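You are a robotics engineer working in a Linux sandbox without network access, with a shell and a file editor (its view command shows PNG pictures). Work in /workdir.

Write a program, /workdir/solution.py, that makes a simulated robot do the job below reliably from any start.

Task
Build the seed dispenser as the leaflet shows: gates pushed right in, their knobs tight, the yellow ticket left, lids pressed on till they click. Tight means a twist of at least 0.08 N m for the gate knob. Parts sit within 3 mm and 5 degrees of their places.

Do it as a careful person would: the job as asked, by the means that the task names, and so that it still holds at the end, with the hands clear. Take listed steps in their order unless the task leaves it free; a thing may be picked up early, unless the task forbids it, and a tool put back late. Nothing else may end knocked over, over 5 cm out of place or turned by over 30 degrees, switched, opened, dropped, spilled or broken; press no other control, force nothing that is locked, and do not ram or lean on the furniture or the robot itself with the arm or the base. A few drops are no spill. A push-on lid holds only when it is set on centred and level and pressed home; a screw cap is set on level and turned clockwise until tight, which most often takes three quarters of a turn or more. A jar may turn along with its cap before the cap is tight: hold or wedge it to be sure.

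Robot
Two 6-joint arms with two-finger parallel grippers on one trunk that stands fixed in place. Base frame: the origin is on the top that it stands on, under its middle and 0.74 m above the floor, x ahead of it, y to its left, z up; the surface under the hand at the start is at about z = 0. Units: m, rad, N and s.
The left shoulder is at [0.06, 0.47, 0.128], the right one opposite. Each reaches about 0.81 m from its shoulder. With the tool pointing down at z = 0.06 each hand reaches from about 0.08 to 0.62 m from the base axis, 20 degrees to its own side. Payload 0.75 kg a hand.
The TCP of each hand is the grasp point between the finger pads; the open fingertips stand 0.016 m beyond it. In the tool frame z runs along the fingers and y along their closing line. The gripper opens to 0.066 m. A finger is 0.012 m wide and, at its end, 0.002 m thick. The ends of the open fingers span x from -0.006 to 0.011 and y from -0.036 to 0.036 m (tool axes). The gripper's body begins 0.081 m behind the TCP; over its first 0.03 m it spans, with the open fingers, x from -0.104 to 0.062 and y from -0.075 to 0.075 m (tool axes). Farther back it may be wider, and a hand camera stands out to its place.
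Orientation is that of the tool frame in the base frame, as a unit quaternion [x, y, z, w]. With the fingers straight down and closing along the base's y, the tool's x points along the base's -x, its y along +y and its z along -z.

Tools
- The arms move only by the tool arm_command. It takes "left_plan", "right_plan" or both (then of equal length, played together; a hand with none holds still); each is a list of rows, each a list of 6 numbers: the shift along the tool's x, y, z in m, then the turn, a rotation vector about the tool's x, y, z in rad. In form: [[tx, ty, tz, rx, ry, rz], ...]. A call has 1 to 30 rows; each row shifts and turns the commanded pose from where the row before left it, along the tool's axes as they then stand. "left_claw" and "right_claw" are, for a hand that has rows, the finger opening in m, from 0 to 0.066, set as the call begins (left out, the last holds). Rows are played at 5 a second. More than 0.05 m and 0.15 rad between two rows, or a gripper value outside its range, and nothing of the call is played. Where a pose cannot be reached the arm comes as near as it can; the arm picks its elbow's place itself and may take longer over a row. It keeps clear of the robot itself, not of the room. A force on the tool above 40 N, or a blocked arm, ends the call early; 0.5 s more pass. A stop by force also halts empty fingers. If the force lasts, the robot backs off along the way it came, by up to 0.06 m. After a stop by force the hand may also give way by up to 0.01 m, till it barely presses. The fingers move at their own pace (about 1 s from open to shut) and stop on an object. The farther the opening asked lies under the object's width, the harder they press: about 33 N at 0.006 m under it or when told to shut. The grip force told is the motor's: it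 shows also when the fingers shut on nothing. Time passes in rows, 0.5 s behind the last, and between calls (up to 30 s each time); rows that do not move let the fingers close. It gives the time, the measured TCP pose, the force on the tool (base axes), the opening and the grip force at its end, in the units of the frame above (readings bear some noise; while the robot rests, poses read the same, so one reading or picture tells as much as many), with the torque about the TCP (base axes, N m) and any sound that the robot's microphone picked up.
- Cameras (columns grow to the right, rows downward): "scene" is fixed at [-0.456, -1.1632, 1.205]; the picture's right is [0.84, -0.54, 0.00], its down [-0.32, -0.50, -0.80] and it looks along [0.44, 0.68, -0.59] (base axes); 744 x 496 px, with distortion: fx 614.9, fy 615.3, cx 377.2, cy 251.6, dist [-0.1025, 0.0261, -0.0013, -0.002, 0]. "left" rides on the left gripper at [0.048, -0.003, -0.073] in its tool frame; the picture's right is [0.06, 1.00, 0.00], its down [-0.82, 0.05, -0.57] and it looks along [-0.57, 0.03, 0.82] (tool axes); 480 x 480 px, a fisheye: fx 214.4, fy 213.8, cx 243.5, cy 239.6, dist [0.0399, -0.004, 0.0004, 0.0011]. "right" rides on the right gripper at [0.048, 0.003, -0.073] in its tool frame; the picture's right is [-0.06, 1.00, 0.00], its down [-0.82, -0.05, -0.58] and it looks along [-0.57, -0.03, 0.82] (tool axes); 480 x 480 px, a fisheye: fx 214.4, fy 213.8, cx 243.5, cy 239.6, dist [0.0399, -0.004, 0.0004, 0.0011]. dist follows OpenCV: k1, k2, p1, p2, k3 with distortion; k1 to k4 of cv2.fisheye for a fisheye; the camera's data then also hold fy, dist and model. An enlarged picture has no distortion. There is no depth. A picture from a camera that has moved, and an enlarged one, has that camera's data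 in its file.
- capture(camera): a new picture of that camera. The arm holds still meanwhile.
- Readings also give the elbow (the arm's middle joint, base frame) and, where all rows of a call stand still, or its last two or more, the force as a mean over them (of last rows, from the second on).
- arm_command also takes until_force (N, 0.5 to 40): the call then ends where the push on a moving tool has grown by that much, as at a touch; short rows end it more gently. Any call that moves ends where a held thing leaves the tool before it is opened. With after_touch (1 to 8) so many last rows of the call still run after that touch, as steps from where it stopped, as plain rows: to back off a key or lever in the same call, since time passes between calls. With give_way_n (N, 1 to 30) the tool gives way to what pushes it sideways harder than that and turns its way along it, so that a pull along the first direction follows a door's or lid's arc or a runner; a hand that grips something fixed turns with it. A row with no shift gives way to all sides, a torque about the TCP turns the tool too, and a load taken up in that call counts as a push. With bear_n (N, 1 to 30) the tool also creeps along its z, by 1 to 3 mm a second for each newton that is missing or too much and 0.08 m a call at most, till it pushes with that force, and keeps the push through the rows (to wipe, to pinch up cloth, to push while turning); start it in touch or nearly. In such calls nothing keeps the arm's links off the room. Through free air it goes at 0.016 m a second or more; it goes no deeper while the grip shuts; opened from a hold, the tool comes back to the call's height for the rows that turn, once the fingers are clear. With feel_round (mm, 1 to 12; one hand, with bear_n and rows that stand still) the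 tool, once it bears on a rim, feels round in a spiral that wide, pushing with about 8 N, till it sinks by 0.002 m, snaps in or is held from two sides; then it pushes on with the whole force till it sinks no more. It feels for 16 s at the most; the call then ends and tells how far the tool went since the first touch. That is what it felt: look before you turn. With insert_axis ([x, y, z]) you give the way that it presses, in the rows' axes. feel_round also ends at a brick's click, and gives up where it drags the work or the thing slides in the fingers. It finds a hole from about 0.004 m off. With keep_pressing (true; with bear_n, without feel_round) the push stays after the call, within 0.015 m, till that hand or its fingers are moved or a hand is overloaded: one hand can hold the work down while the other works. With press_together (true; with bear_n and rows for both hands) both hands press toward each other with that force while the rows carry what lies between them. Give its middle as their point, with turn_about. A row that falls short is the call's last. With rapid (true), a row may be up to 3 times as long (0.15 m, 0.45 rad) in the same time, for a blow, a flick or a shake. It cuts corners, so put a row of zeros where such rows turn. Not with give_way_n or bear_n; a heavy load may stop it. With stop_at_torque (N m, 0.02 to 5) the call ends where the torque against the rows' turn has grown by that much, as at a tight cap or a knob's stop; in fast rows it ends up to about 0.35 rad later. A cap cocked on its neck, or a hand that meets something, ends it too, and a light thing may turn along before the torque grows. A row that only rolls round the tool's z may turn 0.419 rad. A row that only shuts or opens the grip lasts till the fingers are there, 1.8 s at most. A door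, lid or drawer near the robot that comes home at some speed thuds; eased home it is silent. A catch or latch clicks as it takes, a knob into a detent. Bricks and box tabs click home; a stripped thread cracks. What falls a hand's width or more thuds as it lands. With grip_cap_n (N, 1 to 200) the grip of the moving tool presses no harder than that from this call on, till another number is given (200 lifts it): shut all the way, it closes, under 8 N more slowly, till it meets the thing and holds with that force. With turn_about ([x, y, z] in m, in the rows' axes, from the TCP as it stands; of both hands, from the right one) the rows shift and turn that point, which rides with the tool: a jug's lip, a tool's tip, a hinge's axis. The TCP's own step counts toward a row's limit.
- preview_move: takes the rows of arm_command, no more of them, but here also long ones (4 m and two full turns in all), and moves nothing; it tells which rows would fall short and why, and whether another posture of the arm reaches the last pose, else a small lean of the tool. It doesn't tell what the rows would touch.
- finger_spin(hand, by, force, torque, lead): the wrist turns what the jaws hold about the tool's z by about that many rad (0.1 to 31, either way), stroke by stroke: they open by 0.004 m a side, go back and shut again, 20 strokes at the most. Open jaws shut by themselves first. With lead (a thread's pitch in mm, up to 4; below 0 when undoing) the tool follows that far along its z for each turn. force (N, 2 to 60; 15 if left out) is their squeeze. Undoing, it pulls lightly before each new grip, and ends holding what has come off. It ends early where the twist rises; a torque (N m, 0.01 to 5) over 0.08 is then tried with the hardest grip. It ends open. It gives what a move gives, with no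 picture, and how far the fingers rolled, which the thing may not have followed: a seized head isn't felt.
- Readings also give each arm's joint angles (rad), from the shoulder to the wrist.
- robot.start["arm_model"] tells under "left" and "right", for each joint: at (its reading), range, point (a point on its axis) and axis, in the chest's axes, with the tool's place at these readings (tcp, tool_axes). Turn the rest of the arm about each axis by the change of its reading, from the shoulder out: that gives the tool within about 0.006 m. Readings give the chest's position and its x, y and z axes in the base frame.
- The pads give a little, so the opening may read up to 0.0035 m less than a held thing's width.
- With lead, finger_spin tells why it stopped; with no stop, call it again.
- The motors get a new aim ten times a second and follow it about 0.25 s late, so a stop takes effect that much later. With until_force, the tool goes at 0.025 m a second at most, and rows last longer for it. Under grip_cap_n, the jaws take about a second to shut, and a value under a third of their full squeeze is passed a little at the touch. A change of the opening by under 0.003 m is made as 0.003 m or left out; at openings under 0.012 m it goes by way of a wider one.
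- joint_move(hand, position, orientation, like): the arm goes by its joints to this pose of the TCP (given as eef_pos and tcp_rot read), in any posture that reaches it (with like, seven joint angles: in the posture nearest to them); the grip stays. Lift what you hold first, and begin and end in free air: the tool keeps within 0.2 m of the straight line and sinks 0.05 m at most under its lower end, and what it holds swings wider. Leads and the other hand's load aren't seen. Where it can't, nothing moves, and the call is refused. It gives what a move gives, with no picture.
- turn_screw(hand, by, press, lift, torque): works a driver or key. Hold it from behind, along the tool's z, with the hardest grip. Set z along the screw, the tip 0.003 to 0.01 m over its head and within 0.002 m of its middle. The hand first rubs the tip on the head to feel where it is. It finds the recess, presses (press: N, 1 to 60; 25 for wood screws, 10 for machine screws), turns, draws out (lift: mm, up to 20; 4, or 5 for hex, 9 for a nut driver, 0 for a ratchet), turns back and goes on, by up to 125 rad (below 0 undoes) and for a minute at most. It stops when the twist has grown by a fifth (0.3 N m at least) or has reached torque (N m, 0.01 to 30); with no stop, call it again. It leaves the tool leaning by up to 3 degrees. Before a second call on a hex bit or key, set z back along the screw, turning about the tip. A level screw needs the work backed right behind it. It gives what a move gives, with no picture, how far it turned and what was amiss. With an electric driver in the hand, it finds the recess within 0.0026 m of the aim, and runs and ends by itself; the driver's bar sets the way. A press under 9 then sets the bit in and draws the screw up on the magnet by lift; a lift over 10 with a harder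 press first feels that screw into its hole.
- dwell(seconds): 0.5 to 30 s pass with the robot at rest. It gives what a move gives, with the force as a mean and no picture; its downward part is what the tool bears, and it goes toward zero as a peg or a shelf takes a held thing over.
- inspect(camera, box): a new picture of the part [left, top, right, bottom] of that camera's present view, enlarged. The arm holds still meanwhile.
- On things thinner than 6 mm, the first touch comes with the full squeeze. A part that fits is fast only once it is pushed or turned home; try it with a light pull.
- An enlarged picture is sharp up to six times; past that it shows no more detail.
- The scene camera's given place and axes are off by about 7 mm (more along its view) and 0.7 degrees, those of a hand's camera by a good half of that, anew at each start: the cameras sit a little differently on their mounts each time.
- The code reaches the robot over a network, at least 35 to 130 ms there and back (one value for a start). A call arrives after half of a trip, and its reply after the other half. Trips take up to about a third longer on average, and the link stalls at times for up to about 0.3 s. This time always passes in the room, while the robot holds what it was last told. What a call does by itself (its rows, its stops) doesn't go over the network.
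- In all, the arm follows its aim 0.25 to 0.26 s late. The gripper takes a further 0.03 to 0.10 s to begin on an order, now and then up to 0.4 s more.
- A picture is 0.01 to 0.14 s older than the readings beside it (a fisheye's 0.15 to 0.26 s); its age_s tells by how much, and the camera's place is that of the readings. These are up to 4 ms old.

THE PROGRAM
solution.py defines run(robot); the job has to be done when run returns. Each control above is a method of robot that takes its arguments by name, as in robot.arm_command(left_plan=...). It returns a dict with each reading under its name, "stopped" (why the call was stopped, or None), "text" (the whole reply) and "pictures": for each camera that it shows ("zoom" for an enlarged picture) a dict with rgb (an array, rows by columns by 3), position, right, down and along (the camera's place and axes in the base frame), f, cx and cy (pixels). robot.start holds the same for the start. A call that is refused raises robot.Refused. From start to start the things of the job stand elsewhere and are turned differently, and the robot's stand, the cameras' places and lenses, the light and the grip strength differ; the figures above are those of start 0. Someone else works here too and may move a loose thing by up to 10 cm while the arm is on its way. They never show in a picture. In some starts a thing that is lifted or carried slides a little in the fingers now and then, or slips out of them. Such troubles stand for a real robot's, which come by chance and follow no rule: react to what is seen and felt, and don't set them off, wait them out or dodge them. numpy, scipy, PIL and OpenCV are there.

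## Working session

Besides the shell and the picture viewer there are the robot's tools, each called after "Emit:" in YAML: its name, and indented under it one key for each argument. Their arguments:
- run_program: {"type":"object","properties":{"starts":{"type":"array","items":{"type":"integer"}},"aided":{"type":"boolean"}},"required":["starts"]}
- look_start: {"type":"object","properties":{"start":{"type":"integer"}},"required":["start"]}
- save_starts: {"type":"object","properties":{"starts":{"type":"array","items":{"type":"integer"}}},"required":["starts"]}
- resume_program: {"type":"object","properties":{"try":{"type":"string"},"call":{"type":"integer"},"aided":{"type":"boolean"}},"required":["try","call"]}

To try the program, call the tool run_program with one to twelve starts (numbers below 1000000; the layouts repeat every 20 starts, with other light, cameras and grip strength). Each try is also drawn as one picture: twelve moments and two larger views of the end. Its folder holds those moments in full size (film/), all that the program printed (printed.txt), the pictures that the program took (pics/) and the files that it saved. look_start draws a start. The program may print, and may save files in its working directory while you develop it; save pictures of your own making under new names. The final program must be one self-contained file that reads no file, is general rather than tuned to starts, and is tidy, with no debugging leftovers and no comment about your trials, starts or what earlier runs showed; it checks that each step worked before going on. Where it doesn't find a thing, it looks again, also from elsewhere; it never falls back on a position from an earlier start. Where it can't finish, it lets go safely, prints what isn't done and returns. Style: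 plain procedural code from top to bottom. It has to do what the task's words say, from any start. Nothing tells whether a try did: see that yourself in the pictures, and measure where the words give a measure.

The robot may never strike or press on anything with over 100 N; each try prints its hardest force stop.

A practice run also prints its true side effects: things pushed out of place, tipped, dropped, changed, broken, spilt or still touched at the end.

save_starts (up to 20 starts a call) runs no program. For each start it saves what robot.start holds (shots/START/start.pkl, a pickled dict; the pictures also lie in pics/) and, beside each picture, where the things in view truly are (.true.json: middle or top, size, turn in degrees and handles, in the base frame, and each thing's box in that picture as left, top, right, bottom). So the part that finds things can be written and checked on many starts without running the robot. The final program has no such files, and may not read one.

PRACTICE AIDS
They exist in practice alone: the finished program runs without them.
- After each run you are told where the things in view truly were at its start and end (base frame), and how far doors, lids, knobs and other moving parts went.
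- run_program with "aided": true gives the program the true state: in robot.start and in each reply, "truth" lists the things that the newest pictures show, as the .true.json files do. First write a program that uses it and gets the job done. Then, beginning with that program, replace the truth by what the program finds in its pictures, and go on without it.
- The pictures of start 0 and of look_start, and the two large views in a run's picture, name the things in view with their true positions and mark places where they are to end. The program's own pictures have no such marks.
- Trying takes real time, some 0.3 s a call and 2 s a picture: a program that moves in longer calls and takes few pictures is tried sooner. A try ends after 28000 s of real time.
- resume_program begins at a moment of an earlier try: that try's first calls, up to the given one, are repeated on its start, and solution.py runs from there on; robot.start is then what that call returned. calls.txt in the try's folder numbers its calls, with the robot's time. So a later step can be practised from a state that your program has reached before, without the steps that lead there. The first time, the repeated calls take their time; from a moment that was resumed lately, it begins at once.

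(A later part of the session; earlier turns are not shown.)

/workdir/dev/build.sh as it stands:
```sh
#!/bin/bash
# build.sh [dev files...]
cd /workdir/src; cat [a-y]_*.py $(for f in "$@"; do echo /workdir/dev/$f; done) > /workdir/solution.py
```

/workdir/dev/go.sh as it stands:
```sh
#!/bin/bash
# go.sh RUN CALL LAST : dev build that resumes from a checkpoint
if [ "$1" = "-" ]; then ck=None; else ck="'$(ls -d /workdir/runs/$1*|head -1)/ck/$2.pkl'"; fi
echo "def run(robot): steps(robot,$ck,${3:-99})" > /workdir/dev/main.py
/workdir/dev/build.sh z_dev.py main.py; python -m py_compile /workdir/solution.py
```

```bash
cd /workdir; cat src/k_fit.py; cat dev/z_dev.py dev/drop.py
```

```text
# ---------------------------------------------------------------- fitting a held part into its seat

STIFFNESS, JOINT_STIFFNESS = 1000.0, np.array([150, 220, 320, 90, 110, 25])
THREAD, PITCH, TIGHT = 0.0068, 0.001, 0.2
# Where a gate is pushed (in its own frame), and with what (in the tool frame).
KNOB_FRONT, FINGERTIP = np.array([-48.6, 0, 26]) * MM, np.array([-1.5, 0, 16.3]) * MM


def play_of(name):
    """How far a mounted part may lie from the middle of its seat."""
    return spread((2.5, 0.4, 0.3), (0.3, 0.3, 0.8)) if kind_of(name) == "gate" else spread(0.4, 0.4)


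def watch(hand, name, seat):
    """Takes the idle hand to where its camera shows a part go into its seat."""
    worker, model = other_hand(hand), MODELS[kind_of(name)]
    working = [reach_for(worker, tool_for(name, seat, d)) for d in (seat.depth + 0.005, 0.02)]
    busy = [body for q in working for body in hand_bodies(true_tool(worker, q), 0.066) + link_bodies(worker, q)]
    obstacles = obstacles_for(hand, extra=busy)
    T = short_of(seat, seat.depth)
    target = carry(T, middle_of(model) * [1, 1, 0.5])
    choices = []
    for yaw in range(0, 121, 15):
        for tilt in (40, 55, 70, 85):
            for distance in (0.18, 0.24, 0.3):
                tool = pointing(*target, yaw_of(T) + (yaw if hand == "right" else -yaw), tilt) @ pose(-0.045, 0, 0.073 - distance)
                q = joints_to(hand, tool)
                if q is not None and q[2] > 0.6:
                    choices.append((abs(yaw - 50) / 150 + abs(tilt - 62) / 150 + distance, q, tool))
    usable = []
    for cost, q, tool in choices:
        if arm_clearance(hand, q, obstacles, 0.066) > 0.024:
            eye = carry(tool, state.value[hand + " camera"][:3, 3])
            cost -= shown_share(eye, model, T, thing_bodies([name]) + busy[:3])
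            cost -= shown_share(eye, MODELS[kind_of(seat.holder)], where(seat.holder), thing_bodies([name, seat.holder]))
            usable.append((cost, q, tool))
    for _, q, tool in sorted(usable, key=lambda c: c[0])[:6]:
        if find_path(hand, q) is not None:
            return travel(hand, tool, claw=0.066)


def look_at_joint(name, seat):
    """Looks at a part and its seat with both cameras. Tells whether the part was seen."""
    built, near = ([thing for thing in with_contents(base) if not carried_by(thing, name)] for base in ("foot", seat.holder))
    views = [photograph(hand, outline_of([name] + near)) for hand in HANDS if not state.parked[hand]]
    if not any([sense(view, body) for view in views for body in ([built] if seat.holder == "foot" else [built, near])]):
        raise Trouble("the dispenser is not where it was", "foot")
    return sense_together(views, name)


def look_at_held(name, seat):
    """The same, for a part that may have slid in the fingers."""
    loosen(name, about_pinch(name, SLIDING))
    return look_at_joint(name, seat)


def tip_of(name, seat):
    """The middle of the end of a held part that goes in first, in the tool frame."""
    return carry(state.value[name], np.where(seat.out < 0, MODELS[kind_of(name)]["high"], 0))


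def line_up(hand, name, seat):
    """Brings a held part's tip to just before the mouth of its seat, by the pictures."""
    loosen("foot", NUDGED)
    if seat.holder != "foot":
        loosen(seat.holder, play_of(seat.holder))
    if not look_at_held(name, seat):
        raise Trouble("the %s doesn't show in the hand" % kind_of(name))
    if not can_mount(name, seat):
        raise Trouble("the %s has slid in the fingers" % kind_of(name))
    glide(hand, raised(tool_for(name, seat, seat.depth + 0.013), seat.steps[0, 1]), 0.006)
    nudge(hand, raised(tool_for(name, seat, seat.depth + 0.009), seat.steps[0, 1]), tip_of(name, seat))
    look_at_joint(name, seat)


def advance(hand, name, seat, distance, high=0.0):
    """A short move to that far from the seat, but never back. Tells how far the tip stays behind, and aside."""
    distance, tip = min(distance, offset_from(name, seat)[0]), tip_of(name, seat)
    goal = raised(tool_for(name, seat, distance), high)
    nudge(hand, goal, tip)
    miss = (carry(where(hand), tip) - carry(goal, tip)) @ where(seat.holder)[:3, :3]
    return miss @ seat.out, np.linalg.norm(np.cross(miss, seat.out))


def press(hand, force):
    """Pushes down till the hand has fallen as far behind its command as that force takes."""
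    start, sent = where(hand)[2, 3], 0.0
    for step in range(6):
        missing = force / STIFFNESS - sent + start - where(hand)[2, 3]
        if missing < 0.0008:
            break
        send(hand, [joints_for(hand, raised(tool_at(hand, state.aim[hand]), -missing))], 0.003, rest=1)
        sent += missing


def roll(hand, angle, step, **limit):
    """Turns the tool about its own axis, clockwise for a positive angle. Tells whether a limit stopped it."""
    for part in np.diff(np.linspace(0, angle, 1 + int(np.ceil(abs(angle) / step / 30)))):
        count = int(np.ceil(abs(part) / step))
        note(state.robot.arm_command(**{hand + "_plan": [[0, 0, 0, 0, 0, part / count]] * count}, **limit))
        state.aim[hand] = state.aim[hand] + np.eye(6)[5] * MIRROR[hand] * part
        if state.reply["stopped"]:
            lose_aim(hand)
            if "torque" not in state.reply["stopped"]:
                raise Trouble("the %s arm was stopped: %s" % (hand, state.reply["stopped"]))
            return True
    return False


def room_to_roll(hand, way):
    """How far the wrist can still turn clockwise (way 1) or back (way -1)."""
    return way * 2.7 - MIRROR[hand][5] * state.aim[hand][5]


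def feels_tight(hand):
    """Twists a little further, step by step, till the knob resists with well over the torque that is asked."""
    for step in range(10):
        roll(hand, 0.025, 0.025)
        if -np.dot(state.reply[hand + "_moment"], where(hand)[:3, 2]) > TIGHT:
            return True
    return False


def centre_on(hand, name):
    centred = where(hand).copy()
    centred[:3, 3] = (where(name) @ state.grip[hand].tool)[:3, 3]
    steer(hand, centred, within=1.2, tries=2)


def screw_on(hand, name, seat):
    """Turns a knob that sits on its stud, stroke by stroke, till it is tight. The gate slides freely, so the hand keeps its place."""
    park(other_hand(hand))
    slot, height = seat_for("gate", seat.side), min(THREAD, offset_from(name, seat)[0])
    advance(hand, name, seat, height - 0.003)
    believe(seat.holder, slot.holder, slot.pose, play_of(seat.holder))
    for stroke in range(12):
        angle = room_to_roll(hand, 1)
        tight = roll(hand, angle, 0.3 if height > 0.003 else 0.1, stop_at_torque=0.1) and feels_tight(hand)
        height = 0 if tight else max(0, height - PITCH * angle / (2 * np.pi))
        believe(name, seat.holder, raised(seat.pose, height), spread(0.7, 0.8))
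        if tight or stroke == 0:
            relax(hand)
        if tight:
            return centre_on(hand, name)
        set_claw(hand, 0.048)
        centre_on(hand, name)
        roll(hand, room_to_roll(hand, -1), 0.4)
        centre_on(hand, name)
        set_claw(hand, 0.0)
        if not fills_grip(hand, state.grip[hand]):
            raise Trouble("the knob has left the fingers")
    raise Trouble("the knob doesn't get tight")


def click_on(hand, name, seat):
    """Presses a lid harder and harder till it clicks."""
    glide(hand, tool_for(name, seat, 0), 0.003)
    brace = -2.5 * jacobian(hand, state.q[hand])[2] / JOINT_STIFFNESS
    for step in range(16):
        clicked = state.clicked
        send(hand, [state.aim[hand] + brace], 0.003, rest=1)
        if clicked or state.reply[hand + "_force"][2] > 35:
            break
    relax(hand)
    if not state.clicked:
        raise Trouble("the lid doesn't click")


def lead_tip(hand, name, seat):
    """Leads a tip through the mouth of its seat. It makes sure of its aim just before, and gives up if it is held back."""
    held_back = 0.0
    for before, high in list(seat.steps) + [seat.steps[-1]]:
        for attempt in range(3 if 0 < before < 0.003 else 1):
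            behind, aside = advance(hand, name, seat, seat.depth + before, high)
            if aside < 0.0009:
                break
        held_back = held_back + behind if behind > 0.001 else 0.0
        if held_back > 0.01 or before == seat.steps[-1, 0] and has_entered(name, seat):
            return


def lead_in(hand, name, seat):
    """Carries a held part to its seat and leads its tip in."""
    travel(hand, raised(tool_for(name, seat, seat.approach), seat.steps[0, 1]))
    if seat.approach > seat.depth + 0.03:
        look_at_joint(name, seat)
        steer(hand, tool_for(name, seat, seat.approach - 0.005), within=2)
        glide(hand, tool_for(name, seat, seat.depth + 0.027), 0.008)
    watch(other_hand(hand), name, seat)
    for attempt in range(4):
        line_up(hand, name, seat)
        lead_tip(hand, name, seat)
        felt = has_entered(name, seat)
        if seat.kind == "gate" or not felt:
            relax(hand)
        look_at_held(name, seat)
        if has_entered(name, seat, 0.0015 * felt):
            return
        glide(hand, tool_for(name, seat, seat.depth + 0.02), 0.006, rest=2)
    raise Trouble("the %s won't go in" % seat.kind)


def slide_in(hand, name, seat):
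    """Pushes a part along its seat in short steps. It is set straight first, and again wherever it jams."""
    def to_go():
        return offset_from(name, seat)[0] - seat.drop

    jammed = True
    for step in range(14):
        if to_go() < 0.004:
            return
        if jammed:
            nudge(hand, tool_for(name, seat, seat.drop + to_go() + (0.003 if step else -0.001)))
        before = to_go()
        glide(hand, pose(*-where(seat.holder)[:3, :3] @ seat.out * min(before, 0.009)) @ where(hand), 0.004)
        jammed = to_go() > max(0.004, before - 0.003)
        if jammed:
            relax(hand)
            look_at_held(name, seat)
    raise Trouble("the %s jams" % seat.kind)


def sits_right(name, seat, spare=0.0):
    """Whether a part is in its seat, with none of its corners standing proud."""
    corners = corners_of(MODELS[kind_of(name)])
    proud = ((carry(inv(short_of(seat, 0)) @ where(name), corners) - corners) @ seat.out).max()
    limit = {"gate": 0.002, "pan": 0.0025, "grid": 0.004}.get(kind_of(name), 0.003)
    return proud < limit + spare and np.linalg.norm(offset_from(name, seat)[1]) < 0.003 + spare


def drive_home(hand, name, seat):
    """Takes a part that has entered its seat the rest of the way."""
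    if seat.kind == "knob":
        return screw_on(hand, name, seat)
    if seat.kind == "lid":
        return click_on(hand, name, seat)
    slide_in(hand, name, seat)
    if seat.kind == "gate":
        steer(hand, tool_for(name, seat, -0.001), tip_of(name, seat), tries=2)
    else:
        glide(hand, tool_for(name, seat, seat.drop), 0.004)
        press(hand, seat.force)
    relax(hand)
    look_at_joint(name, seat)
    if not sits_right(name, seat, 0.0015 + 1.3 * seat.drop):
        raise Trouble("the %s is stuck on its way in" % seat.kind)


def install(hand, name, seat):
    """Puts a held part into its seat, lets go of it, and looks whether it stays there."""
    if not has_entered(name, seat):
        lead_in(hand, name, seat)
    drive_home(hand, name, seat)
    believe(name, seat.holder, seat.pose, play_of(name))
    state.mounted[seat.kind, seat.side] = name
    withdraw(hand)
    if not (look_at_joint(name, seat) and sits_right(name, seat)) and seat.kind != "lid":
        del state.mounted[seat.kind, seat.side]
        raise Trouble("the %s is not in its place" % seat.kind)
    believe(name, seat.holder, seat.pose, play_of(name))


def push_gate(slot):
    """Looks whether a gate is still right in, and pushes at its knob with shut fingers until it is."""
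    def tool(distance):
        return short_of(slot, distance) @ pointing(*KNOB_FRONT, 0, 30) @ pose(*-FINGERTIP)

    gate = state.mounted["gate", slot.side]
    park("right")
    travel("left", tool(0.03), claw=0.0)
    for attempt in range(4):
        loosen(gate, play_of(gate))
        if not look_at_joint(gate, slot):
            raise Trouble("the gate doesn't show")
        out = offset_from(gate, slot)[0]
        if out < 0.001 + 0.0004 * attempt:
            return
        glide("left", tool(out + 0.007), 0.006)
        for distance in [*np.arange(out + 0.003, 0, -0.003), -0.0005 - 0.0008 * attempt]:
            nudge("left", tool(distance), FINGERTIP)
        glide("left", tool(0.03), 0.004, rest=2)
    raise Trouble("the gate won't go right in")


# ================================================================ dev instrumentation
import time, pickle, os, traceback
from PIL import Image
np.set_printoptions(precision=2,suppress=True,linewidth=200)
DEV=SimpleNamespace(calls=0,shots=[],t0=time.time(),cpu0=time.process_time(),moves=[],n=0,verbose=False)
U6=np.array([1e3,1e3,1e3,1/DEG,1/DEG,1/DEG])
class Counted:
    def __init__(s,r): s.r=r; s.start=r.start; s.Refused=r.Refused
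    def __getattr__(s,k):
        f=getattr(s.r,k)
        def g(**a):
            DEV.calls+=1; r=f(**a)
            if k!='inspect':
                extra=[l for l in r['text'].split('\n') if not l.startswith(('clock','left_','right_','chest','left joints','right joints','truth'))]
                if extra: log('   >',k,' | '.join(extra)[:400])
            return r
        return g
import builtins
def log(*a):
    with open('log.txt','a') as f: builtins.print('[%d %.0fs]'%(DEV.calls,state.reply['clock'] if hasattr(state,'reply') else 0),*a,file=f)
def print(*a): log('PRINT',*a);builtins.print('[%d]'%DEV.calls,*a,flush=True)
def show(T): return np.r_[T[:3,3]*1e3,Rotation.from_matrix(T[:3,:3]).as_euler('ZYX',degrees=True)[::-1]]
def draw(view,model,T,label,prior=None):
    im=(255*(view['rgb']/255.)**.75).astype(np.uint8)[::-1,::-1].copy()
    C=where(view['hand']+' camera') if 'eye0' not in view else view['eye0']
    for P,col in ((prior,(0,255,255)),(T,(255,0,0))):
        if P is None: continue
        s=sight(view,model,inv(C)@P)
        for x,y in np.round(479-s['uv']).astype(int)[::1 if P is T else 4]: im[y,x]=col
    cv2.putText(im,label,(3,14),0,.45,(255,0,255),1)
    DEV.n+=1;os.makedirs('ov',exist_ok=True);Image.fromarray(im).save('ov/%04d_%d.jpg'%(DEV.n,DEV.calls),quality=92)
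_accept=accept
def accept(view,name,found,floor,centre):
    d=untwist(inv(where(name))@found['pose']);sd=np.sqrt(np.diag(relative(name,view['hand']+' camera')[1]))
    log('  accept #%d'%DEV.n,view['hand'][0],name,'m=%.2f n=%d'%(found['match'],found['count']),'d',(d*U6).round(1),'sd',(sd*U6).round(1))
    _accept(view,name,found,floor,centre)
_sense=sense
def sense(view,names,*a,**k):
    DEV.last=None;m=_sense(view,names,*a,**k)
    if not m: log('  NO MATCH #%d'%DEV.n,view['hand'][0],names[:2],DEV.last)
    return m
_fit_in=fit_in
def fit_in(view,model,T,cov,blockers,start=None):
    f=_fit_in(view,model,T,cov,blockers,start)
    DEV.last=(round(f['match'],2),f['count'])
    if not getattr(DEV,'quiet',0) and start is not T: draw(view,model,f['pose'],'%d %s m=%.2f n=%d'%(DEV.n+1,view['hand'],f['match'],f['count']),T)
    return f
_guesses=guesses
def guesses(view,model,*a):
    DEV.quiet=1;r=_guesses(view,model,*a);DEV.quiet=0
    log('  guesses',['%.2f/%.2f@%d,%d,%d'%(f['match'],f['merit'],*show(f['pose'])[[0,1,5]]) for f in r])
    if r: draw(view,model,r[0]['pose'],'%d sweep %.2f'%(DEV.n+1,r[0]['match']))
    return r
_send=send
def send(hand,path,*a,**k):
    q0=state.q[hand];_send(hand,path,*a,**k)
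    if DEV.verbose and hand=='left' and DEV.verbose[0] in state.parent:
        s=DEV.verbose
        if state.parent[s[0]]==hand and not getattr(DEV,'screw',0): o=offset_from(*s);log('    mv go %.1f aside %s turn %s F %s M %s e %s op %.1f'%(o[0]*1e3,(o[1]*1e3).round(1),(o[2]/DEG).round(1),state.reply[hand+'_force'],state.reply[hand+'_moment'],((state.aim[hand]-state.q[hand])/DEG).round(1),opening_of(hand)*1e3))
    DEV.moves.append((DEV.calls,hand,q0,state.q[hand],state.aim[hand],state.reply[hand+'_force'],state.reply[hand+'_moment']))
def report():
    for n in state.slot:
        if n=='probe': continue
        v=state.value[n];sd=np.sqrt(np.diag(state.cov)[state.slot[n]])
        if v.ndim==1: print('  ',n.ljust(14),v/DEG,sd/DEG)
        else: print('  ',n.ljust(14),str(state.parent[n]).ljust(9),show(v).round(1),(sd*U6).round(1))
def checkpoint(tag):
    os.makedirs('ck',exist_ok=True)
    pickle.dump({k:v for k,v in vars(state).items() if k!='robot'},open('ck/%d.pkl'%DEV.calls,'wb'))
    log('CHECKPOINT',tag,'call',DEV.calls,'real %.0f cpu %.0f'%(time.time()-DEV.t0,time.process_time()-DEV.cpu0))
def restore(robot,path):
    vars(state).update(pickle.load(open(path,'rb')));state.robot=robot
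    for k,v in dict(way={h:np.zeros(6) for h in HANDS},droop={h:np.zeros(6) for h in HANDS},furniture=[(POLE,np.eye(4))],astray=set(),unsure=set(),clicked=False,grip={},doubts=[],keep_out=[],tickets={1:'ticket 1',-1:'ticket 2'}).items(): vars(state).setdefault(k,v)
    state.furniture[0]=(POLE,np.eye(4))
    if not state.mounted: state.mounted={('foot',0):'foot'}
    for (k,s),n in state.mounted.items():
        if k in('bracket','spout'): state.value[n]=seat_for(k,s).pose
    for h in HANDS:
        for n in held_in(h): loosen(n,spread(1.5,1.5))
    DEV.calls=int(os.path.basename(path)[:-4]);note(robot.start)
def finish():
    pickle.dump(DEV.moves,open('moves.pkl','wb'));print('END mounted',len(state.mounted)-1,'real %.0f cpu %.0f'%(time.time()-DEV.t0,time.process_time()-DEV.cpu0))
def wrap(fname,before=None,after=None):
    f=globals()[fname]
    def g(*a,**k):
        if before: before(*a,**k)
        r=f(*a,**k)
        if after: after(r,*a,**k)
        return r
    globals()[fname]=g
def gdesc(g):
    T=g.tool@inv(PINCH);return 'grip %s yaw %d tilt %d'%((T[:3,3]*1e3).round(),round(np.degrees(np.arctan2(T[1,1],T[0,1]))-90+180)%360-180,round(np.degrees(np.arccos(-T[2,2]))))
def osum(name,seat):
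    o=offset_from(name,seat);return 'go %.1f aside %s turn %s'%(o[0]*1e3,(o[1]*1e3).round(1),(o[2]/DEG).round(1))
wrap('grasp',lambda h,n,g,t:log('GRASP',h,n,gdesc(g),show(where(n)).round()),lambda r,h,n,g,t:log('  opening %.1f'%(opening_of(h)*1e3),'grip',state.reply[h+'_gripper_force']))
wrap('check_held',None,lambda r,h,n:log('  in hand',show(PINCH@state.value[n]@state.grip[h].tool@inv(PINCH)).round(1)))
wrap('make_room',lambda n,g:log('MAKE ROOM',n))
wrap('put_down',lambda h,n,T:log('PUT',h,n,show(T).round()))
def _inst(h,n,s): DEV.verbose=(n,s);checkpoint('holding '+n)
wrap('install',_inst)
wrap('look_at_joint',None,lambda r,n,s:log('  LOOK',n,r,osum(n,s)))
wrap('has_entered',None,lambda r,n,s,*a:log('ENTER',n,r,osum(n,s)) if is_near(n,s) else 0)
wrap('mount',lambda s:log('STEP',s.kind,s.side),lambda r,s:checkpoint('done %s %d'%(s.kind,s.side)))
wrap('survey',None,lambda r:(log('TICKETS',state.tickets),checkpoint('survey')))
wrap('sits_right',None,lambda r,n,s,*a:log('  SITS',n,r,a,'proud %.1f'%(1e3*((carry(inv(short_of(s,0))@where(n),corners_of(MODELS[kind_of(n)]))-corners_of(MODELS[kind_of(n)]))@s.out).max()),osum(n,s)))
def _scr(*a): DEV.screw=1
def _scr2(*a): DEV.screw=0
wrap('screw_on',_scr,_scr2)
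wrap('roll',None,lambda r,h,a,s,**k:log('    roll %.2f'%a,r,osum(*DEV.verbose),'Mz',state.reply[h+'_moment'][2]) if a>0 else 0)
def _ph(v,*a,**k):
    DEV.view=v
    os.makedirs('ph',exist_ok=True)
    pickle.dump(({k:v for k,v in vars(state).items() if k not in('robot','reply')},{k:x for k,x in state.reply.items() if k!='pictures'},{k:x for k,x in v.items() if k not in('tone',)}),open('ph/%d.pkl'%DEV.calls,'wb'))
wrap('photograph',None,_ph)
def _bel(n,p,v,c):
    if n in state.things and state.parent.get(n)==p and p is not None and getattr(DEV,'tog',0): log('  SHIFTED',n,(untwist(inv(state.value[n])@v)*U6).round(1))
wrap('believe',_bel)
def _t1(*a): DEV.tog=1
def _t0(*a): DEV.tog=0
wrap('sense_together',_t1,_t0)
wrap('recover',lambda *a:(log('RECOVER',{h:(held_in(h),opening_of(h)) for h in HANDS},state.astray),checkpoint('trouble')))
wrap('search',None,lambda r,n,a,*k:log('SEARCH',n,show(a)[[0,1,5]].round(),'left',r))
def _sf(r,n,a,reach,att):
    log('STRAY',n,show(a)[[0,1,5]].round(),reach,att,['%.2f/%.2f %s'%(f['match'],f['merit'],show(f['pose']).round()) for f in r[1][:4]])
    if r[1]: draw(DEV.view,body_of(with_contents(n)),r[1][0]['pose'],'%d stray %.2f'%(DEV.n+1,r[1][0]['merit']))
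wrap('confirm',lambda *a:setattr(DEV,'conf',1),lambda r,*a:(setattr(DEV,'conf',0),log('CONFIRM',r)))
wrap('rated_fit',None,lambda r,*a:log('    second %.2f/%.2f n=%d'%(r['match'],r['merit'],r['count']),show(r['pose']).round()) if getattr(DEV,'conf',0) and not getattr(DEV,'quiet',0) else 0)
wrap('stray_fits',None,_sf)
wrap('find_again',lambda n:log('FIND AGAIN',n,show(where(n)).round()),lambda r,n:(log('FOUND',n,show(where(n)).round()),checkpoint('found '+n)))
wrap('plan_moves',None,lambda r,n,*a:log('  PLAN',n,'%.1f'%r.cost,*((r.hand,gdesc(r.grip) if hasattr(r.grip,'tilt') else 'held',r.last) if r.cost<np.inf else ()),'cpu %.0f'%(time.process_time()-DEV.cpu0)))
_run,_start_beliefs,_survey=run,start_beliefs,survey
def steps(robot,ck,last=99):
    robot=Counted(robot)
    globals()['LEAFLET']=LEAFLET[:last] if isinstance(last,int) else last
    if ck:
        globals()['start_beliefs']=lambda r:restore(r,ck)
        globals()['survey']=lambda:recover() if getattr(DEV,'rec',0) else None
    try: _run(robot)
    except Exception as e: log(traceback.format_exc());print('ENDED BY',repr(e))
    finish()
DEV.dropped=set()
_take0=take
def take(hand,name,grip,turned):
    _take0(hand,name,grip,turned)
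    if kind_of(name) in DROP and name not in DEV.dropped:
        DEV.dropped.add(name)
        rng=np.random.default_rng(int(abs(where('foot')[0,3])*1e6)+len(DEV.dropped))
        for k in range(200):
            a=rng.uniform(0,2*np.pi);v=np.array([np.cos(a),np.sin(a),0])*rng.uniform(15,45)*DEG
            T=where(hand).copy();T[:3,:3]=turn(v)@T[:3,:3];T[:3,3]+=[rng.uniform(-.04,.02),rng.uniform(-.03,.03),rng.uniform(0.01,.03)]
            q=joints_to(hand,T)
            if q is not None and arm_clearance(hand,q,obstacles_for(hand),0.066)>.02: break
        else: T=where(hand)
        travel(hand,T);set_claw(hand,0.066);send(hand,[state.aim[hand]],rest=4)
        glide(hand,backed(where(hand),.03));set_claw(hand,0.0)
        raise Trouble('forced drop of '+name)
def _truth(r,n):
    t=state.robot.capture(camera='scene').get('truth',[]);c=carry(where(n),middle_of(MODELS[kind_of(n)]))
    t=sorted([x for x in t if 'centre' in x and kind_of(n) in x['name']],key=lambda x:np.linalg.norm(np.array(x['centre'])-c))
    log('TRUTH',n,(c*1e3).round(),[{k:v for k,v in x.items() if k in('centre','yaw','tilt','size')} for x in t[:1]])
wrap('find_again',None,_truth)
```

```bash
cd /workdir; cp -r src dev/src_036; dev/go.sh - 0 99; tail -3 solution.py; df -h /workdir | tail -1
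```

```text
    except Exception as e: log(traceback.format_exc());print('ENDED BY',repr(e))
    finish()
def run(robot): steps(robot,None,99)
/dev/vda        252G   28G   54G  35% /
```

Emit:
run_program:
  starts: [72,73,74,75,76,77,78,79]

```text
start 72: the program ran to its end; ended at 903 s after 711 calls; force stops 0; side effects: none; picture: runs/036_start72/film.png
truly, at the start (base frame, m): dispenser foot middle [0.409, 0.139, 0.018], turned -94.0 degrees; bin bracket middle [0.223, 0.367, 0.024], turned -104.0 degrees; spill pan middle [0.419, 0.362, 0.009], turned -8.0 degrees; spill grid middle [0.651, 0.271, 0.007], turned -66.0 degrees; side panel middle [0.5, 0.516, 0.062], turned -75.0 degrees; spout housing middle [0.368, -0.015, 0.032], turned -79.0 degrees; slide gate middle [0.26, 0.189, 0.014], turned -116.0 degrees; seed hopper middle [0.478, -0.014, 0.058], turned -84.0 degrees; hopper pane middle [0.453, -0.213, 0.037], turned -65.0 degrees; chia price ticket middle [0.381, -0.245, 0.029], turned -65.0 degrees; side panel middle [0.512, 0.47, 0.062], turned -75.0 degrees; spout housing middle [0.363, -0.113, 0.032], turned -89.0 degrees; slide gate middle [0.247, 0.104, 0.014], turned -96.0 degrees; seed hopper middle [0.458, -0.097, 0.058], turned -94.0 degrees; hopper pane middle [0.489, -0.196, 0.037], turned -65.0 degrees; flax price ticket middle [0.418, -0.229, 0.029], turned -65.0 degrees
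truly, at the end (base frame, m): dispenser foot middle [0.409, 0.139, 0.018], turned -94.0 degrees; bin bracket middle [0.409, 0.139, 0.123], turned -94.0 degrees; spill pan middle [0.409, 0.14, 0.021], turned 86.0 degrees; spill grid middle [0.41, 0.139, 0.023], turned -94.0 degrees; side panel middle [0.403, 0.055, 0.068], turned -94.0 degrees; spout housing middle [0.401, 0.094, 0.125], turned -94.0 degrees; slide gate middle [0.385, 0.186, 0.147], turned -94.0 degrees; seed hopper middle [0.478, -0.014, 0.058], turned -84.0 degrees; hopper pane middle [0.453, -0.213, 0.037], turned -65.0 degrees; chia price ticket middle [0.381, -0.245, 0.029], turned -65.0 degrees; side panel middle [0.415, 0.223, 0.068], turned -94.0 degrees; spout housing middle [0.408, 0.185, 0.125], turned -94.0 degrees; slide gate middle [0.379, 0.096, 0.147], turned -94.0 degrees; seed hopper middle [0.458, -0.097, 0.058], turned -94.0 degrees; hopper pane middle [0.489, -0.196, 0.037], turned -65.0 degrees; flax price ticket middle [0.418, -0.229, 0.029], turned -65.0 degrees
[490] Trouble: the gate is not where it was.
[656] Trouble: the gate doesn't show.
[665] Trouble: the gate doesn't show.
[674] Trouble: the gate doesn't show.
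[683] Trouble: the gate doesn't show.
[692] Trouble: the gate doesn't show.
[701] Trouble: the gate doesn't show.
[710] Trouble: the gate doesn't show.
[711] Not done: the left knob.
[711] Not done: the right hopper.
[711] Not done: the left hopper.
[711] Not done: the right pane.
[711] Not done: the left pane.
[711] Not done: the right ticket.
[711] Not done: the left ticket.
[711] Not done: the right lid.
[711] Not done: the left lid.
[711] 10 of 19 parts are mounted.
[711] END mounted 10 real 1582 cpu 94

start 73: the program ran to its end; ended at 1995 s after 1516 calls; force stops 0; side effects: none; picture: runs/036_start73/film.png
truly, at the start (base frame, m): dispenser foot middle [0.431, 0.146, 0.018], turned -89.0 degrees; bin bracket middle [0.229, 0.335, 0.024], turned -96.0 degrees; spill pan middle [0.376, 0.337, 0.009], turned 4.0 degrees; spill grid middle [0.599, 0.327, 0.007], turned -90.0 degrees; side panel middle [0.42, 0.52, 0.062], turned -99.0 degrees; spout housing middle [0.353, -0.023, 0.032], turned -93.0 degrees; slide gate middle [0.261, 0.175, 0.014], turned -96.0 degrees; seed hopper middle [0.456, -0.013, 0.058], turned -94.0 degrees; hopper pane middle [0.434, -0.228, 0.037], turned -85.0 degrees; chia price ticket middle [0.355, -0.235, 0.029], turned -85.0 degrees; side panel middle [0.413, 0.473, 0.062], turned -99.0 degrees; spout housing middle [0.376, -0.107, 0.032], turned -97.0 degrees; slide gate middle [0.221, 0.108, 0.014], turned -95.0 degrees; seed hopper middle [0.486, -0.136, 0.058], turned -89.0 degrees; hopper pane middle [0.474, -0.224, 0.037], turned -85.0 degrees; flax price ticket middle [0.395, -0.232, 0.029], turned -85.0 degrees
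truly, at the end (base frame, m): dispenser foot middle [0.431, 0.146, 0.018], turned -89.0 degrees; bin bracket middle [0.431, 0.145, 0.123], turned -89.0 degrees; spill pan middle [0.431, 0.145, 0.021], turned 91.0 degrees; spill grid middle [0.432, 0.145, 0.023], turned -89.0 degrees; side panel middle [0.429, 0.23, 0.068], turned -89.0 degrees; spout housing middle [0.428, 0.1, 0.125], turned -89.0 degrees; slide gate middle [0.406, 0.1, 0.147], turned -89.0 degrees; seed hopper middle [0.426, 0.19, 0.2], turned -87.0 degrees; hopper pane middle [0.408, 0.189, 0.217], turned -87.0 degrees; chia price ticket middle [0.388, 0.188, 0.257], turned -87.0 degrees; side panel middle [0.433, 0.062, 0.068], turned -89.0 degrees; spout housing middle [0.426, 0.19, 0.125], turned -88.0 degrees; slide gate middle [0.403, 0.189, 0.147], turned -87.0 degrees; seed hopper middle [0.428, 0.101, 0.2], turned -89.0 degrees; hopper pane middle [0.411, 0.101, 0.217], turned -89.0 degrees; flax price ticket middle [0.389, 0.1, 0.257], turned -89.0 degrees
[1262] Trouble: the gate doesn't show.
[1277] Trouble: the gate doesn't show.
[1318] Trouble: the gate won't go right in.
[1357] Trouble: the gate won't go right in.
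[1398] Trouble: the gate won't go right in.
[1436] Trouble: the gate won't go right in.
[1474] Trouble: the gate won't go right in.
[1506] Trouble: the gate won't go right in.
[1516] The left gate may not sit right.
[1516] 19 of 19 parts are mounted.
[1516] END mounted 19 real 3562 cpu 223

start 74: the program ran to its end; ended at 1686 s after 1211 calls; force stops 0; side effects: none; picture: runs/036_start74/film.png
truly, at the start (base frame, m): dispenser foot middle [0.374, 0.146, 0.018], turned -87.0 degrees; bin bracket middle [0.084, 0.224, 0.024], turned -83.0 degrees; spill pan middle [0.33, 0.349, 0.009], turned 2.0 degrees; spill grid middle [0.56, 0.286, 0.007], turned -111.0 degrees; side panel middle [0.393, 0.522, 0.062], turned -74.0 degrees; spout housing middle [0.324, -0.021, 0.032], turned -95.0 degrees; slide gate middle [0.223, 0.179, 0.014], turned -77.0 degrees; seed hopper middle [0.433, -0.011, 0.058], turned -91.0 degrees; hopper pane middle [0.396, -0.201, 0.037], turned -93.0 degrees; chia price ticket middle [0.318, -0.197, 0.029], turned -93.0 degrees; side panel middle [0.406, 0.475, 0.062], turned -74.0 degrees; spout housing middle [0.306, -0.106, 0.032], turned -95.0 degrees; slide gate middle [0.226, 0.084, 0.014], turned -93.0 degrees; seed hopper middle [0.413, -0.106, 0.058], turned -99.0 degrees; hopper pane middle [0.436, -0.203, 0.037], turned -93.0 degrees; flax price ticket middle [0.358, -0.199, 0.029], turned -93.0 degrees
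truly, at the end (base frame, m): dispenser foot middle [0.374, 0.146, 0.018], turned -87.0 degrees; bin bracket middle [0.373, 0.146, 0.123], turned -87.0 degrees; spill pan middle [0.374, 0.146, 0.021], turned -87.0 degrees; spill grid middle [0.375, 0.145, 0.023], turned -87.0 degrees; side panel middle [0.377, 0.062, 0.068], turned -87.0 degrees; spout housing middle [0.37, 0.101, 0.125], turned -88.0 degrees; slide gate middle [0.345, 0.189, 0.147], turned -87.0 degrees; seed hopper middle [0.371, 0.1, 0.2], turned -88.0 degrees; hopper pane middle [0.35, 0.189, 0.217], turned -87.0 degrees; chia price ticket middle [0.33, 0.188, 0.257], turned -88.0 degrees; side panel middle [0.37, 0.23, 0.068], turned -87.0 degrees; spout housing middle [0.367, 0.191, 0.125], turned -87.0 degrees; slide gate middle [0.348, 0.1, 0.147], turned -88.0 degrees; seed hopper middle [0.367, 0.19, 0.2], turned -87.0 degrees; hopper pane middle [0.353, 0.1, 0.217], turned -88.0 degrees; flax price ticket middle [0.333, 0.099, 0.257], turned -88.0 degrees
[1190] Trouble: the gate doesn't show.
[1201] Trouble: the gate doesn't show.
[1211] 19 of 19 parts are mounted.
[1211] END mounted 19 real 3142 cpu 209

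start 75: the program ran to its end; ended at 1936 s after 1347 calls; force stops 0; side effects: none; picture: runs/036_start75/film.png
truly, at the start (base frame, m): dispenser foot middle [0.415, 0.091, 0.018], turned -90.0 degrees; bin bracket middle [0.22, 0.281, 0.024], turned -57.0 degrees; spill pan middle [0.416, 0.282, 0.009], turned 5.0 degrees; spill grid middle [0.588, 0.242, 0.007], turned -117.0 degrees; side panel middle [0.435, 0.455, 0.062], turned -95.0 degrees; spout housing middle [0.36, -0.06, 0.032], turned -90.0 degrees; slide gate middle [0.24, 0.131, 0.014], turned -100.0 degrees; seed hopper middle [0.461, -0.068, 0.058], turned -75.0 degrees; hopper pane middle [0.476, -0.29, 0.037], turned -113.0 degrees; chia price ticket middle [0.404, -0.259, 0.029], turned -113.0 degrees; side panel middle [0.431, 0.407, 0.062], turned -95.0 degrees; spout housing middle [0.349, -0.171, 0.032], turned -87.0 degrees; slide gate middle [0.251, 0.059, 0.014], turned -92.0 degrees; seed hopper middle [0.473, -0.162, 0.058], turned -101.0 degrees; hopper pane middle [0.513, -0.306, 0.037], turned -113.0 degrees; flax price ticket middle [0.441, -0.275, 0.029], turned -113.0 degrees
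truly, at the end (base frame, m): dispenser foot middle [0.415, 0.091, 0.018], turned -90.0 degrees; bin bracket middle [0.415, 0.092, 0.123], turned -90.0 degrees; spill pan middle [0.415, 0.091, 0.021], turned 90.0 degrees; spill grid middle [0.415, 0.09, 0.023], turned -90.0 degrees; side panel middle [0.415, 0.175, 0.068], turned -90.0 degrees; spout housing middle [0.41, 0.047, 0.125], turned -90.0 degrees; slide gate middle [0.388, 0.046, 0.147], turned -90.0 degrees; seed hopper middle [0.41, 0.047, 0.2], turned -90.0 degrees; hopper pane middle [0.394, 0.137, 0.217], turned -90.0 degrees; chia price ticket middle [0.371, 0.137, 0.257], turned -90.0 degrees; side panel middle [0.415, 0.007, 0.068], turned -90.0 degrees; spout housing middle [0.41, 0.137, 0.125], turned -91.0 degrees; slide gate middle [0.388, 0.137, 0.147], turned -91.0 degrees; seed hopper middle [0.411, 0.137, 0.2], turned -90.0 degrees; hopper pane middle [0.394, 0.047, 0.217], turned -90.0 degrees; flax price ticket middle [0.372, 0.047, 0.257], turned -90.0 degrees
[1301] Trouble: the gate doesn't show.
[1310] Trouble: the gate doesn't show.
[1319] Trouble: the gate doesn't show.
[1328] Trouble: the gate doesn't show.
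[1337] Trouble: the gate doesn't show.
[1347] 19 of 19 parts are mounted.
[1347] END mounted 19 real 3476 cpu 217

start 76: the program ran to its end; ended at 1738 s after 1285 calls; force stops 0; side effects: none; picture: runs/036_start76/film.png
truly, at the start (base frame, m): dispenser foot middle [0.431, 0.101, 0.018], turned -91.0 degrees; bin bracket middle [0.25, 0.319, 0.024], turned -90.0 degrees; spill pan middle [0.402, 0.305, 0.009], turned -12.0 degrees; spill grid middle [0.544, 0.289, 0.007], turned -90.0 degrees; side panel middle [0.469, 0.467, 0.062], turned -59.0 degrees; spout housing middle [0.352, -0.069, 0.032], turned -86.0 degrees; slide gate middle [0.243, 0.154, 0.014], turned -102.0 degrees; seed hopper middle [0.468, -0.049, 0.058], turned -83.0 degrees; hopper pane middle [0.446, -0.241, 0.037], turned -91.0 degrees; chia price ticket middle [0.367, -0.239, 0.029], turned -91.0 degrees; side panel middle [0.494, 0.426, 0.062], turned -59.0 degrees; spout housing middle [0.351, -0.155, 0.032], turned -92.0 degrees; slide gate middle [0.283, 0.062, 0.014], turned -92.0 degrees; seed hopper middle [0.469, -0.148, 0.058], turned -82.0 degrees; hopper pane middle [0.486, -0.242, 0.037], turned -91.0 degrees; flax price ticket middle [0.407, -0.24, 0.029], turned -91.0 degrees
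truly, at the end (base frame, m): dispenser foot middle [0.431, 0.101, 0.018], turned -91.0 degrees; bin bracket middle [0.431, 0.102, 0.123], turned -91.0 degrees; spill pan middle [0.43, 0.101, 0.021], turned 89.0 degrees; spill grid middle [0.431, 0.101, 0.023], turned -91.0 degrees; side panel middle [0.43, 0.018, 0.068], turned -91.0 degrees; spout housing middle [0.425, 0.057, 0.125], turned -91.0 degrees; slide gate middle [0.403, 0.057, 0.147], turned -91.0 degrees; seed hopper middle [0.427, 0.147, 0.2], turned -91.0 degrees; hopper pane middle [0.41, 0.147, 0.217], turned -91.0 degrees; chia price ticket middle [0.389, 0.148, 0.257], turned -91.0 degrees; side panel middle [0.432, 0.185, 0.068], turned -91.0 degrees; spout housing middle [0.426, 0.147, 0.125], turned -91.0 degrees; slide gate middle [0.404, 0.148, 0.147], turned -92.0 degrees; seed hopper middle [0.426, 0.057, 0.2], turned -91.0 degrees; hopper pane middle [0.408, 0.058, 0.217], turned -91.0 degrees; flax price ticket middle [0.386, 0.058, 0.257], turned -91.0 degrees
[783] Trouble: the gate doesn't show.
[792] Trouble: the gate doesn't show.
[1285] 19 of 19 parts are mounted.
[1285] END mounted 19 real 3130 cpu 197

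start 77: the program ran to its end; ended at 2029 s after 1526 calls; force stops 0; side effects: none; picture: runs/036_start77/film.png
truly, at the start (base frame, m): dispenser foot middle [0.428, 0.145, 0.018], turned -88.0 degrees; bin bracket middle [0.218, 0.346, 0.024], turned -92.0 degrees; spill pan middle [0.391, 0.342, 0.009], turned 28.0 degrees; spill grid middle [0.637, 0.244, 0.007], turned -77.0 degrees; side panel middle [0.556, 0.481, 0.062], turned -58.0 degrees; spout housing middle [0.363, -0.007, 0.032], turned -88.0 degrees; slide gate middle [0.265, 0.179, 0.014], turned -83.0 degrees; seed hopper middle [0.462, -0.015, 0.058], turned -91.0 degrees; hopper pane middle [0.414, -0.243, 0.037], turned -98.0 degrees; chia price ticket middle [0.336, -0.231, 0.029], turned -98.0 degrees; side panel middle [0.581, 0.44, 0.062], turned -58.0 degrees; spout housing middle [0.353, -0.135, 0.032], turned -77.0 degrees; slide gate middle [0.249, 0.109, 0.014], turned -87.0 degrees; seed hopper middle [0.477, -0.108, 0.058], turned -79.0 degrees; hopper pane middle [0.454, -0.248, 0.037], turned -98.0 degrees; flax price ticket middle [0.376, -0.237, 0.029], turned -98.0 degrees
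truly, at the end (base frame, m): dispenser foot middle [0.428, 0.145, 0.018], turned -88.0 degrees; bin bracket middle [0.428, 0.145, 0.123], turned -88.0 degrees; spill pan middle [0.428, 0.144, 0.021], turned 92.0 degrees; spill grid middle [0.429, 0.144, 0.023], turned -88.0 degrees; side panel middle [0.43, 0.061, 0.068], turned -88.0 degrees; spout housing middle [0.424, 0.1, 0.125], turned -89.0 degrees; slide gate middle [0.402, 0.099, 0.147], turned -88.0 degrees; seed hopper middle [0.424, 0.1, 0.2], turned -89.0 degrees; hopper pane middle [0.405, 0.19, 0.217], turned -89.0 degrees; chia price ticket middle [0.383, 0.189, 0.257], turned -89.0 degrees; side panel middle [0.425, 0.229, 0.068], turned -88.0 degrees; spout housing middle [0.421, 0.19, 0.125], turned -89.0 degrees; slide gate middle [0.399, 0.19, 0.147], turned -90.0 degrees; seed hopper middle [0.421, 0.19, 0.2], turned -89.0 degrees; hopper pane middle [0.407, 0.099, 0.217], turned -89.0 degrees; flax price ticket middle [0.385, 0.099, 0.257], turned -89.0 degrees
[610] Trouble: the gate doesn't show.
[626] Trouble: the gate doesn't show.
[642] Trouble: the gate doesn't show.
[658] Trouble: the gate doesn't show.
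[686] Trouble: the gate doesn't show.
[1286] Trouble: the gate doesn't show.
[1325] Trouble: the gate won't go right in.
[1364] Trouble: the gate won't go right in.
[1404] Trouble: the gate won't go right in.
[1444] Trouble: the gate won't go right in.
[1483] Trouble: the gate won't go right in.
[1523] Trouble: the gate won't go right in.
[1526] The left gate may not sit right.
[1526] 19 of 19 parts are mounted.
[1526] END mounted 19 real 3583 cpu 227

start 78: the program ran to its end; ended at 1008 s after 772 calls; force stops 0; side effects: none; picture: runs/036_start78/film.png
truly, at the start (base frame, m): dispenser foot middle [0.427, 0.148, 0.018], turned -89.0 degrees; bin bracket middle [0.225, 0.329, 0.024], turned -123.0 degrees; spill pan middle [0.41, 0.345, 0.009], turned 8.0 degrees; spill grid middle [0.594, 0.243, 0.007], turned -68.0 degrees; side panel middle [0.484, 0.513, 0.062], turned -121.0 degrees; spout housing middle [0.367, -0.012, 0.032], turned -74.0 degrees; slide gate middle [0.236, 0.174, 0.014], turned -85.0 degrees; seed hopper middle [0.49, -0.022, 0.058], turned -95.0 degrees; hopper pane middle [0.474, -0.223, 0.037], turned -113.0 degrees; chia price ticket middle [0.402, -0.191, 0.029], turned -113.0 degrees; side panel middle [0.46, 0.472, 0.062], turned -121.0 degrees; spout housing middle [0.357, -0.097, 0.032], turned -85.0 degrees; slide gate middle [0.28, 0.092, 0.014], turned -95.0 degrees; seed hopper middle [0.474, -0.1, 0.058], turned -90.0 degrees; hopper pane middle [0.511, -0.238, 0.037], turned -113.0 degrees; flax price ticket middle [0.438, -0.207, 0.029], turned -113.0 degrees
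truly, at the end (base frame, m): dispenser foot middle [0.427, 0.148, 0.018], turned -89.0 degrees; bin bracket middle [0.427, 0.148, 0.123], turned -90.0 degrees; spill pan middle [0.427, 0.148, 0.021], turned 91.0 degrees; spill grid middle [0.428, 0.147, 0.023], turned -89.0 degrees; side panel middle [0.426, 0.232, 0.068], turned -89.0 degrees; spout housing middle [0.422, 0.102, 0.125], turned -90.0 degrees; slide gate middle [0.4, 0.103, 0.147], turned -90.0 degrees; seed hopper middle [0.49, -0.022, 0.058], turned -95.0 degrees; hopper pane middle [0.474, -0.223, 0.037], turned -113.0 degrees; chia price ticket middle [0.402, -0.191, 0.029], turned -113.0 degrees; side panel middle [0.428, 0.064, 0.068], turned -89.0 degrees; spout housing middle [0.421, 0.193, 0.125], turned -89.0 degrees; slide gate middle [0.399, 0.192, 0.147], turned -88.0 degrees; seed hopper middle [0.474, -0.1, 0.058], turned -90.0 degrees; hopper pane middle [0.511, -0.238, 0.037], turned -113.0 degrees; flax price ticket middle [0.438, -0.207, 0.029], turned -113.0 degrees
[524] Trouble: the gate jams.
[717] Trouble: the gate doesn't show.
[726] Trouble: the gate doesn't show.
[735] Trouble: the gate doesn't show.
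[744] Trouble: the gate doesn't show.
[753] Trouble: the gate doesn't show.
[762] Trouble: the gate doesn't show.
[771] Trouble: the gate doesn't show.
[772] Not done: the left knob.
[772] Not done: the right hopper.
[772] Not done: the left hopper.
[772] Not done: the right pane.
[772] Not done: the left pane.
[772] Not done: the right ticket.
[772] Not done: the left ticket.
[772] Not done: the right lid.
[772] Not done: the left lid.
[772] 10 of 19 parts are mounted.
[772] END mounted 10 real 1827 cpu 98

start 79: the program ran to its end; ended at 1872 s after 1343 calls; force stops 0; side effects: none; picture: runs/036_start79/film.png
truly, at the start (base frame, m): dispenser foot middle [0.417, 0.105, 0.018], turned -85.0 degrees; bin bracket middle [0.231, 0.276, 0.024], turned -88.0 degrees; spill pan middle [0.416, 0.304, 0.009], turned -8.0 degrees; spill grid middle [0.64, 0.242, 0.007], turned -96.0 degrees; side panel middle [0.395, 0.456, 0.062], turned -92.0 degrees; spout housing middle [0.36, -0.059, 0.032], turned -105.0 degrees; slide gate middle [0.27, 0.125, 0.014], turned -86.0 degrees; seed hopper middle [0.504, -0.056, 0.058], turned -80.0 degrees; hopper pane middle [0.496, -0.278, 0.037], turned -75.0 degrees; chia price ticket middle [0.42, -0.299, 0.029], turned -75.0 degrees; side panel middle [0.394, 0.408, 0.062], turned -92.0 degrees; spout housing middle [0.4, -0.175, 0.032], turned -111.0 degrees; slide gate middle [0.246, 0.059, 0.014], turned -92.0 degrees; seed hopper middle [0.513, -0.155, 0.058], turned -80.0 degrees; hopper pane middle [0.535, -0.267, 0.037], turned -75.0 degrees; flax price ticket middle [0.459, -0.288, 0.029], turned -75.0 degrees
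truly, at the end (base frame, m): dispenser foot middle [0.417, 0.105, 0.018], turned -85.0 degrees; bin bracket middle [0.417, 0.105, 0.123], turned -85.0 degrees; spill pan middle [0.418, 0.105, 0.021], turned 95.0 degrees; spill grid middle [0.419, 0.104, 0.023], turned -85.0 degrees; side panel middle [0.41, 0.189, 0.068], turned -85.0 degrees; spout housing middle [0.416, 0.06, 0.125], turned -86.0 degrees; slide gate middle [0.386, 0.148, 0.147], turned -86.0 degrees; seed hopper middle [0.409, 0.149, 0.2], turned -86.0 degrees; hopper pane middle [0.392, 0.148, 0.217], turned -86.0 degrees; chia price ticket middle [0.371, 0.146, 0.257], turned -86.0 degrees; side panel middle [0.425, 0.022, 0.068], turned -85.0 degrees; spout housing middle [0.408, 0.15, 0.125], turned -85.0 degrees; slide gate middle [0.394, 0.058, 0.147], turned -86.0 degrees; seed hopper middle [0.417, 0.06, 0.2], turned -86.0 degrees; hopper pane middle [0.4, 0.059, 0.217], turned -87.0 degrees; flax price ticket middle [0.379, 0.058, 0.257], turned -87.0 degrees
[1331] Trouble: the gate doesn't show.
[1343] 19 of 19 parts are mounted.
[1343] END mounted 19 real 3438 cpu 206
```

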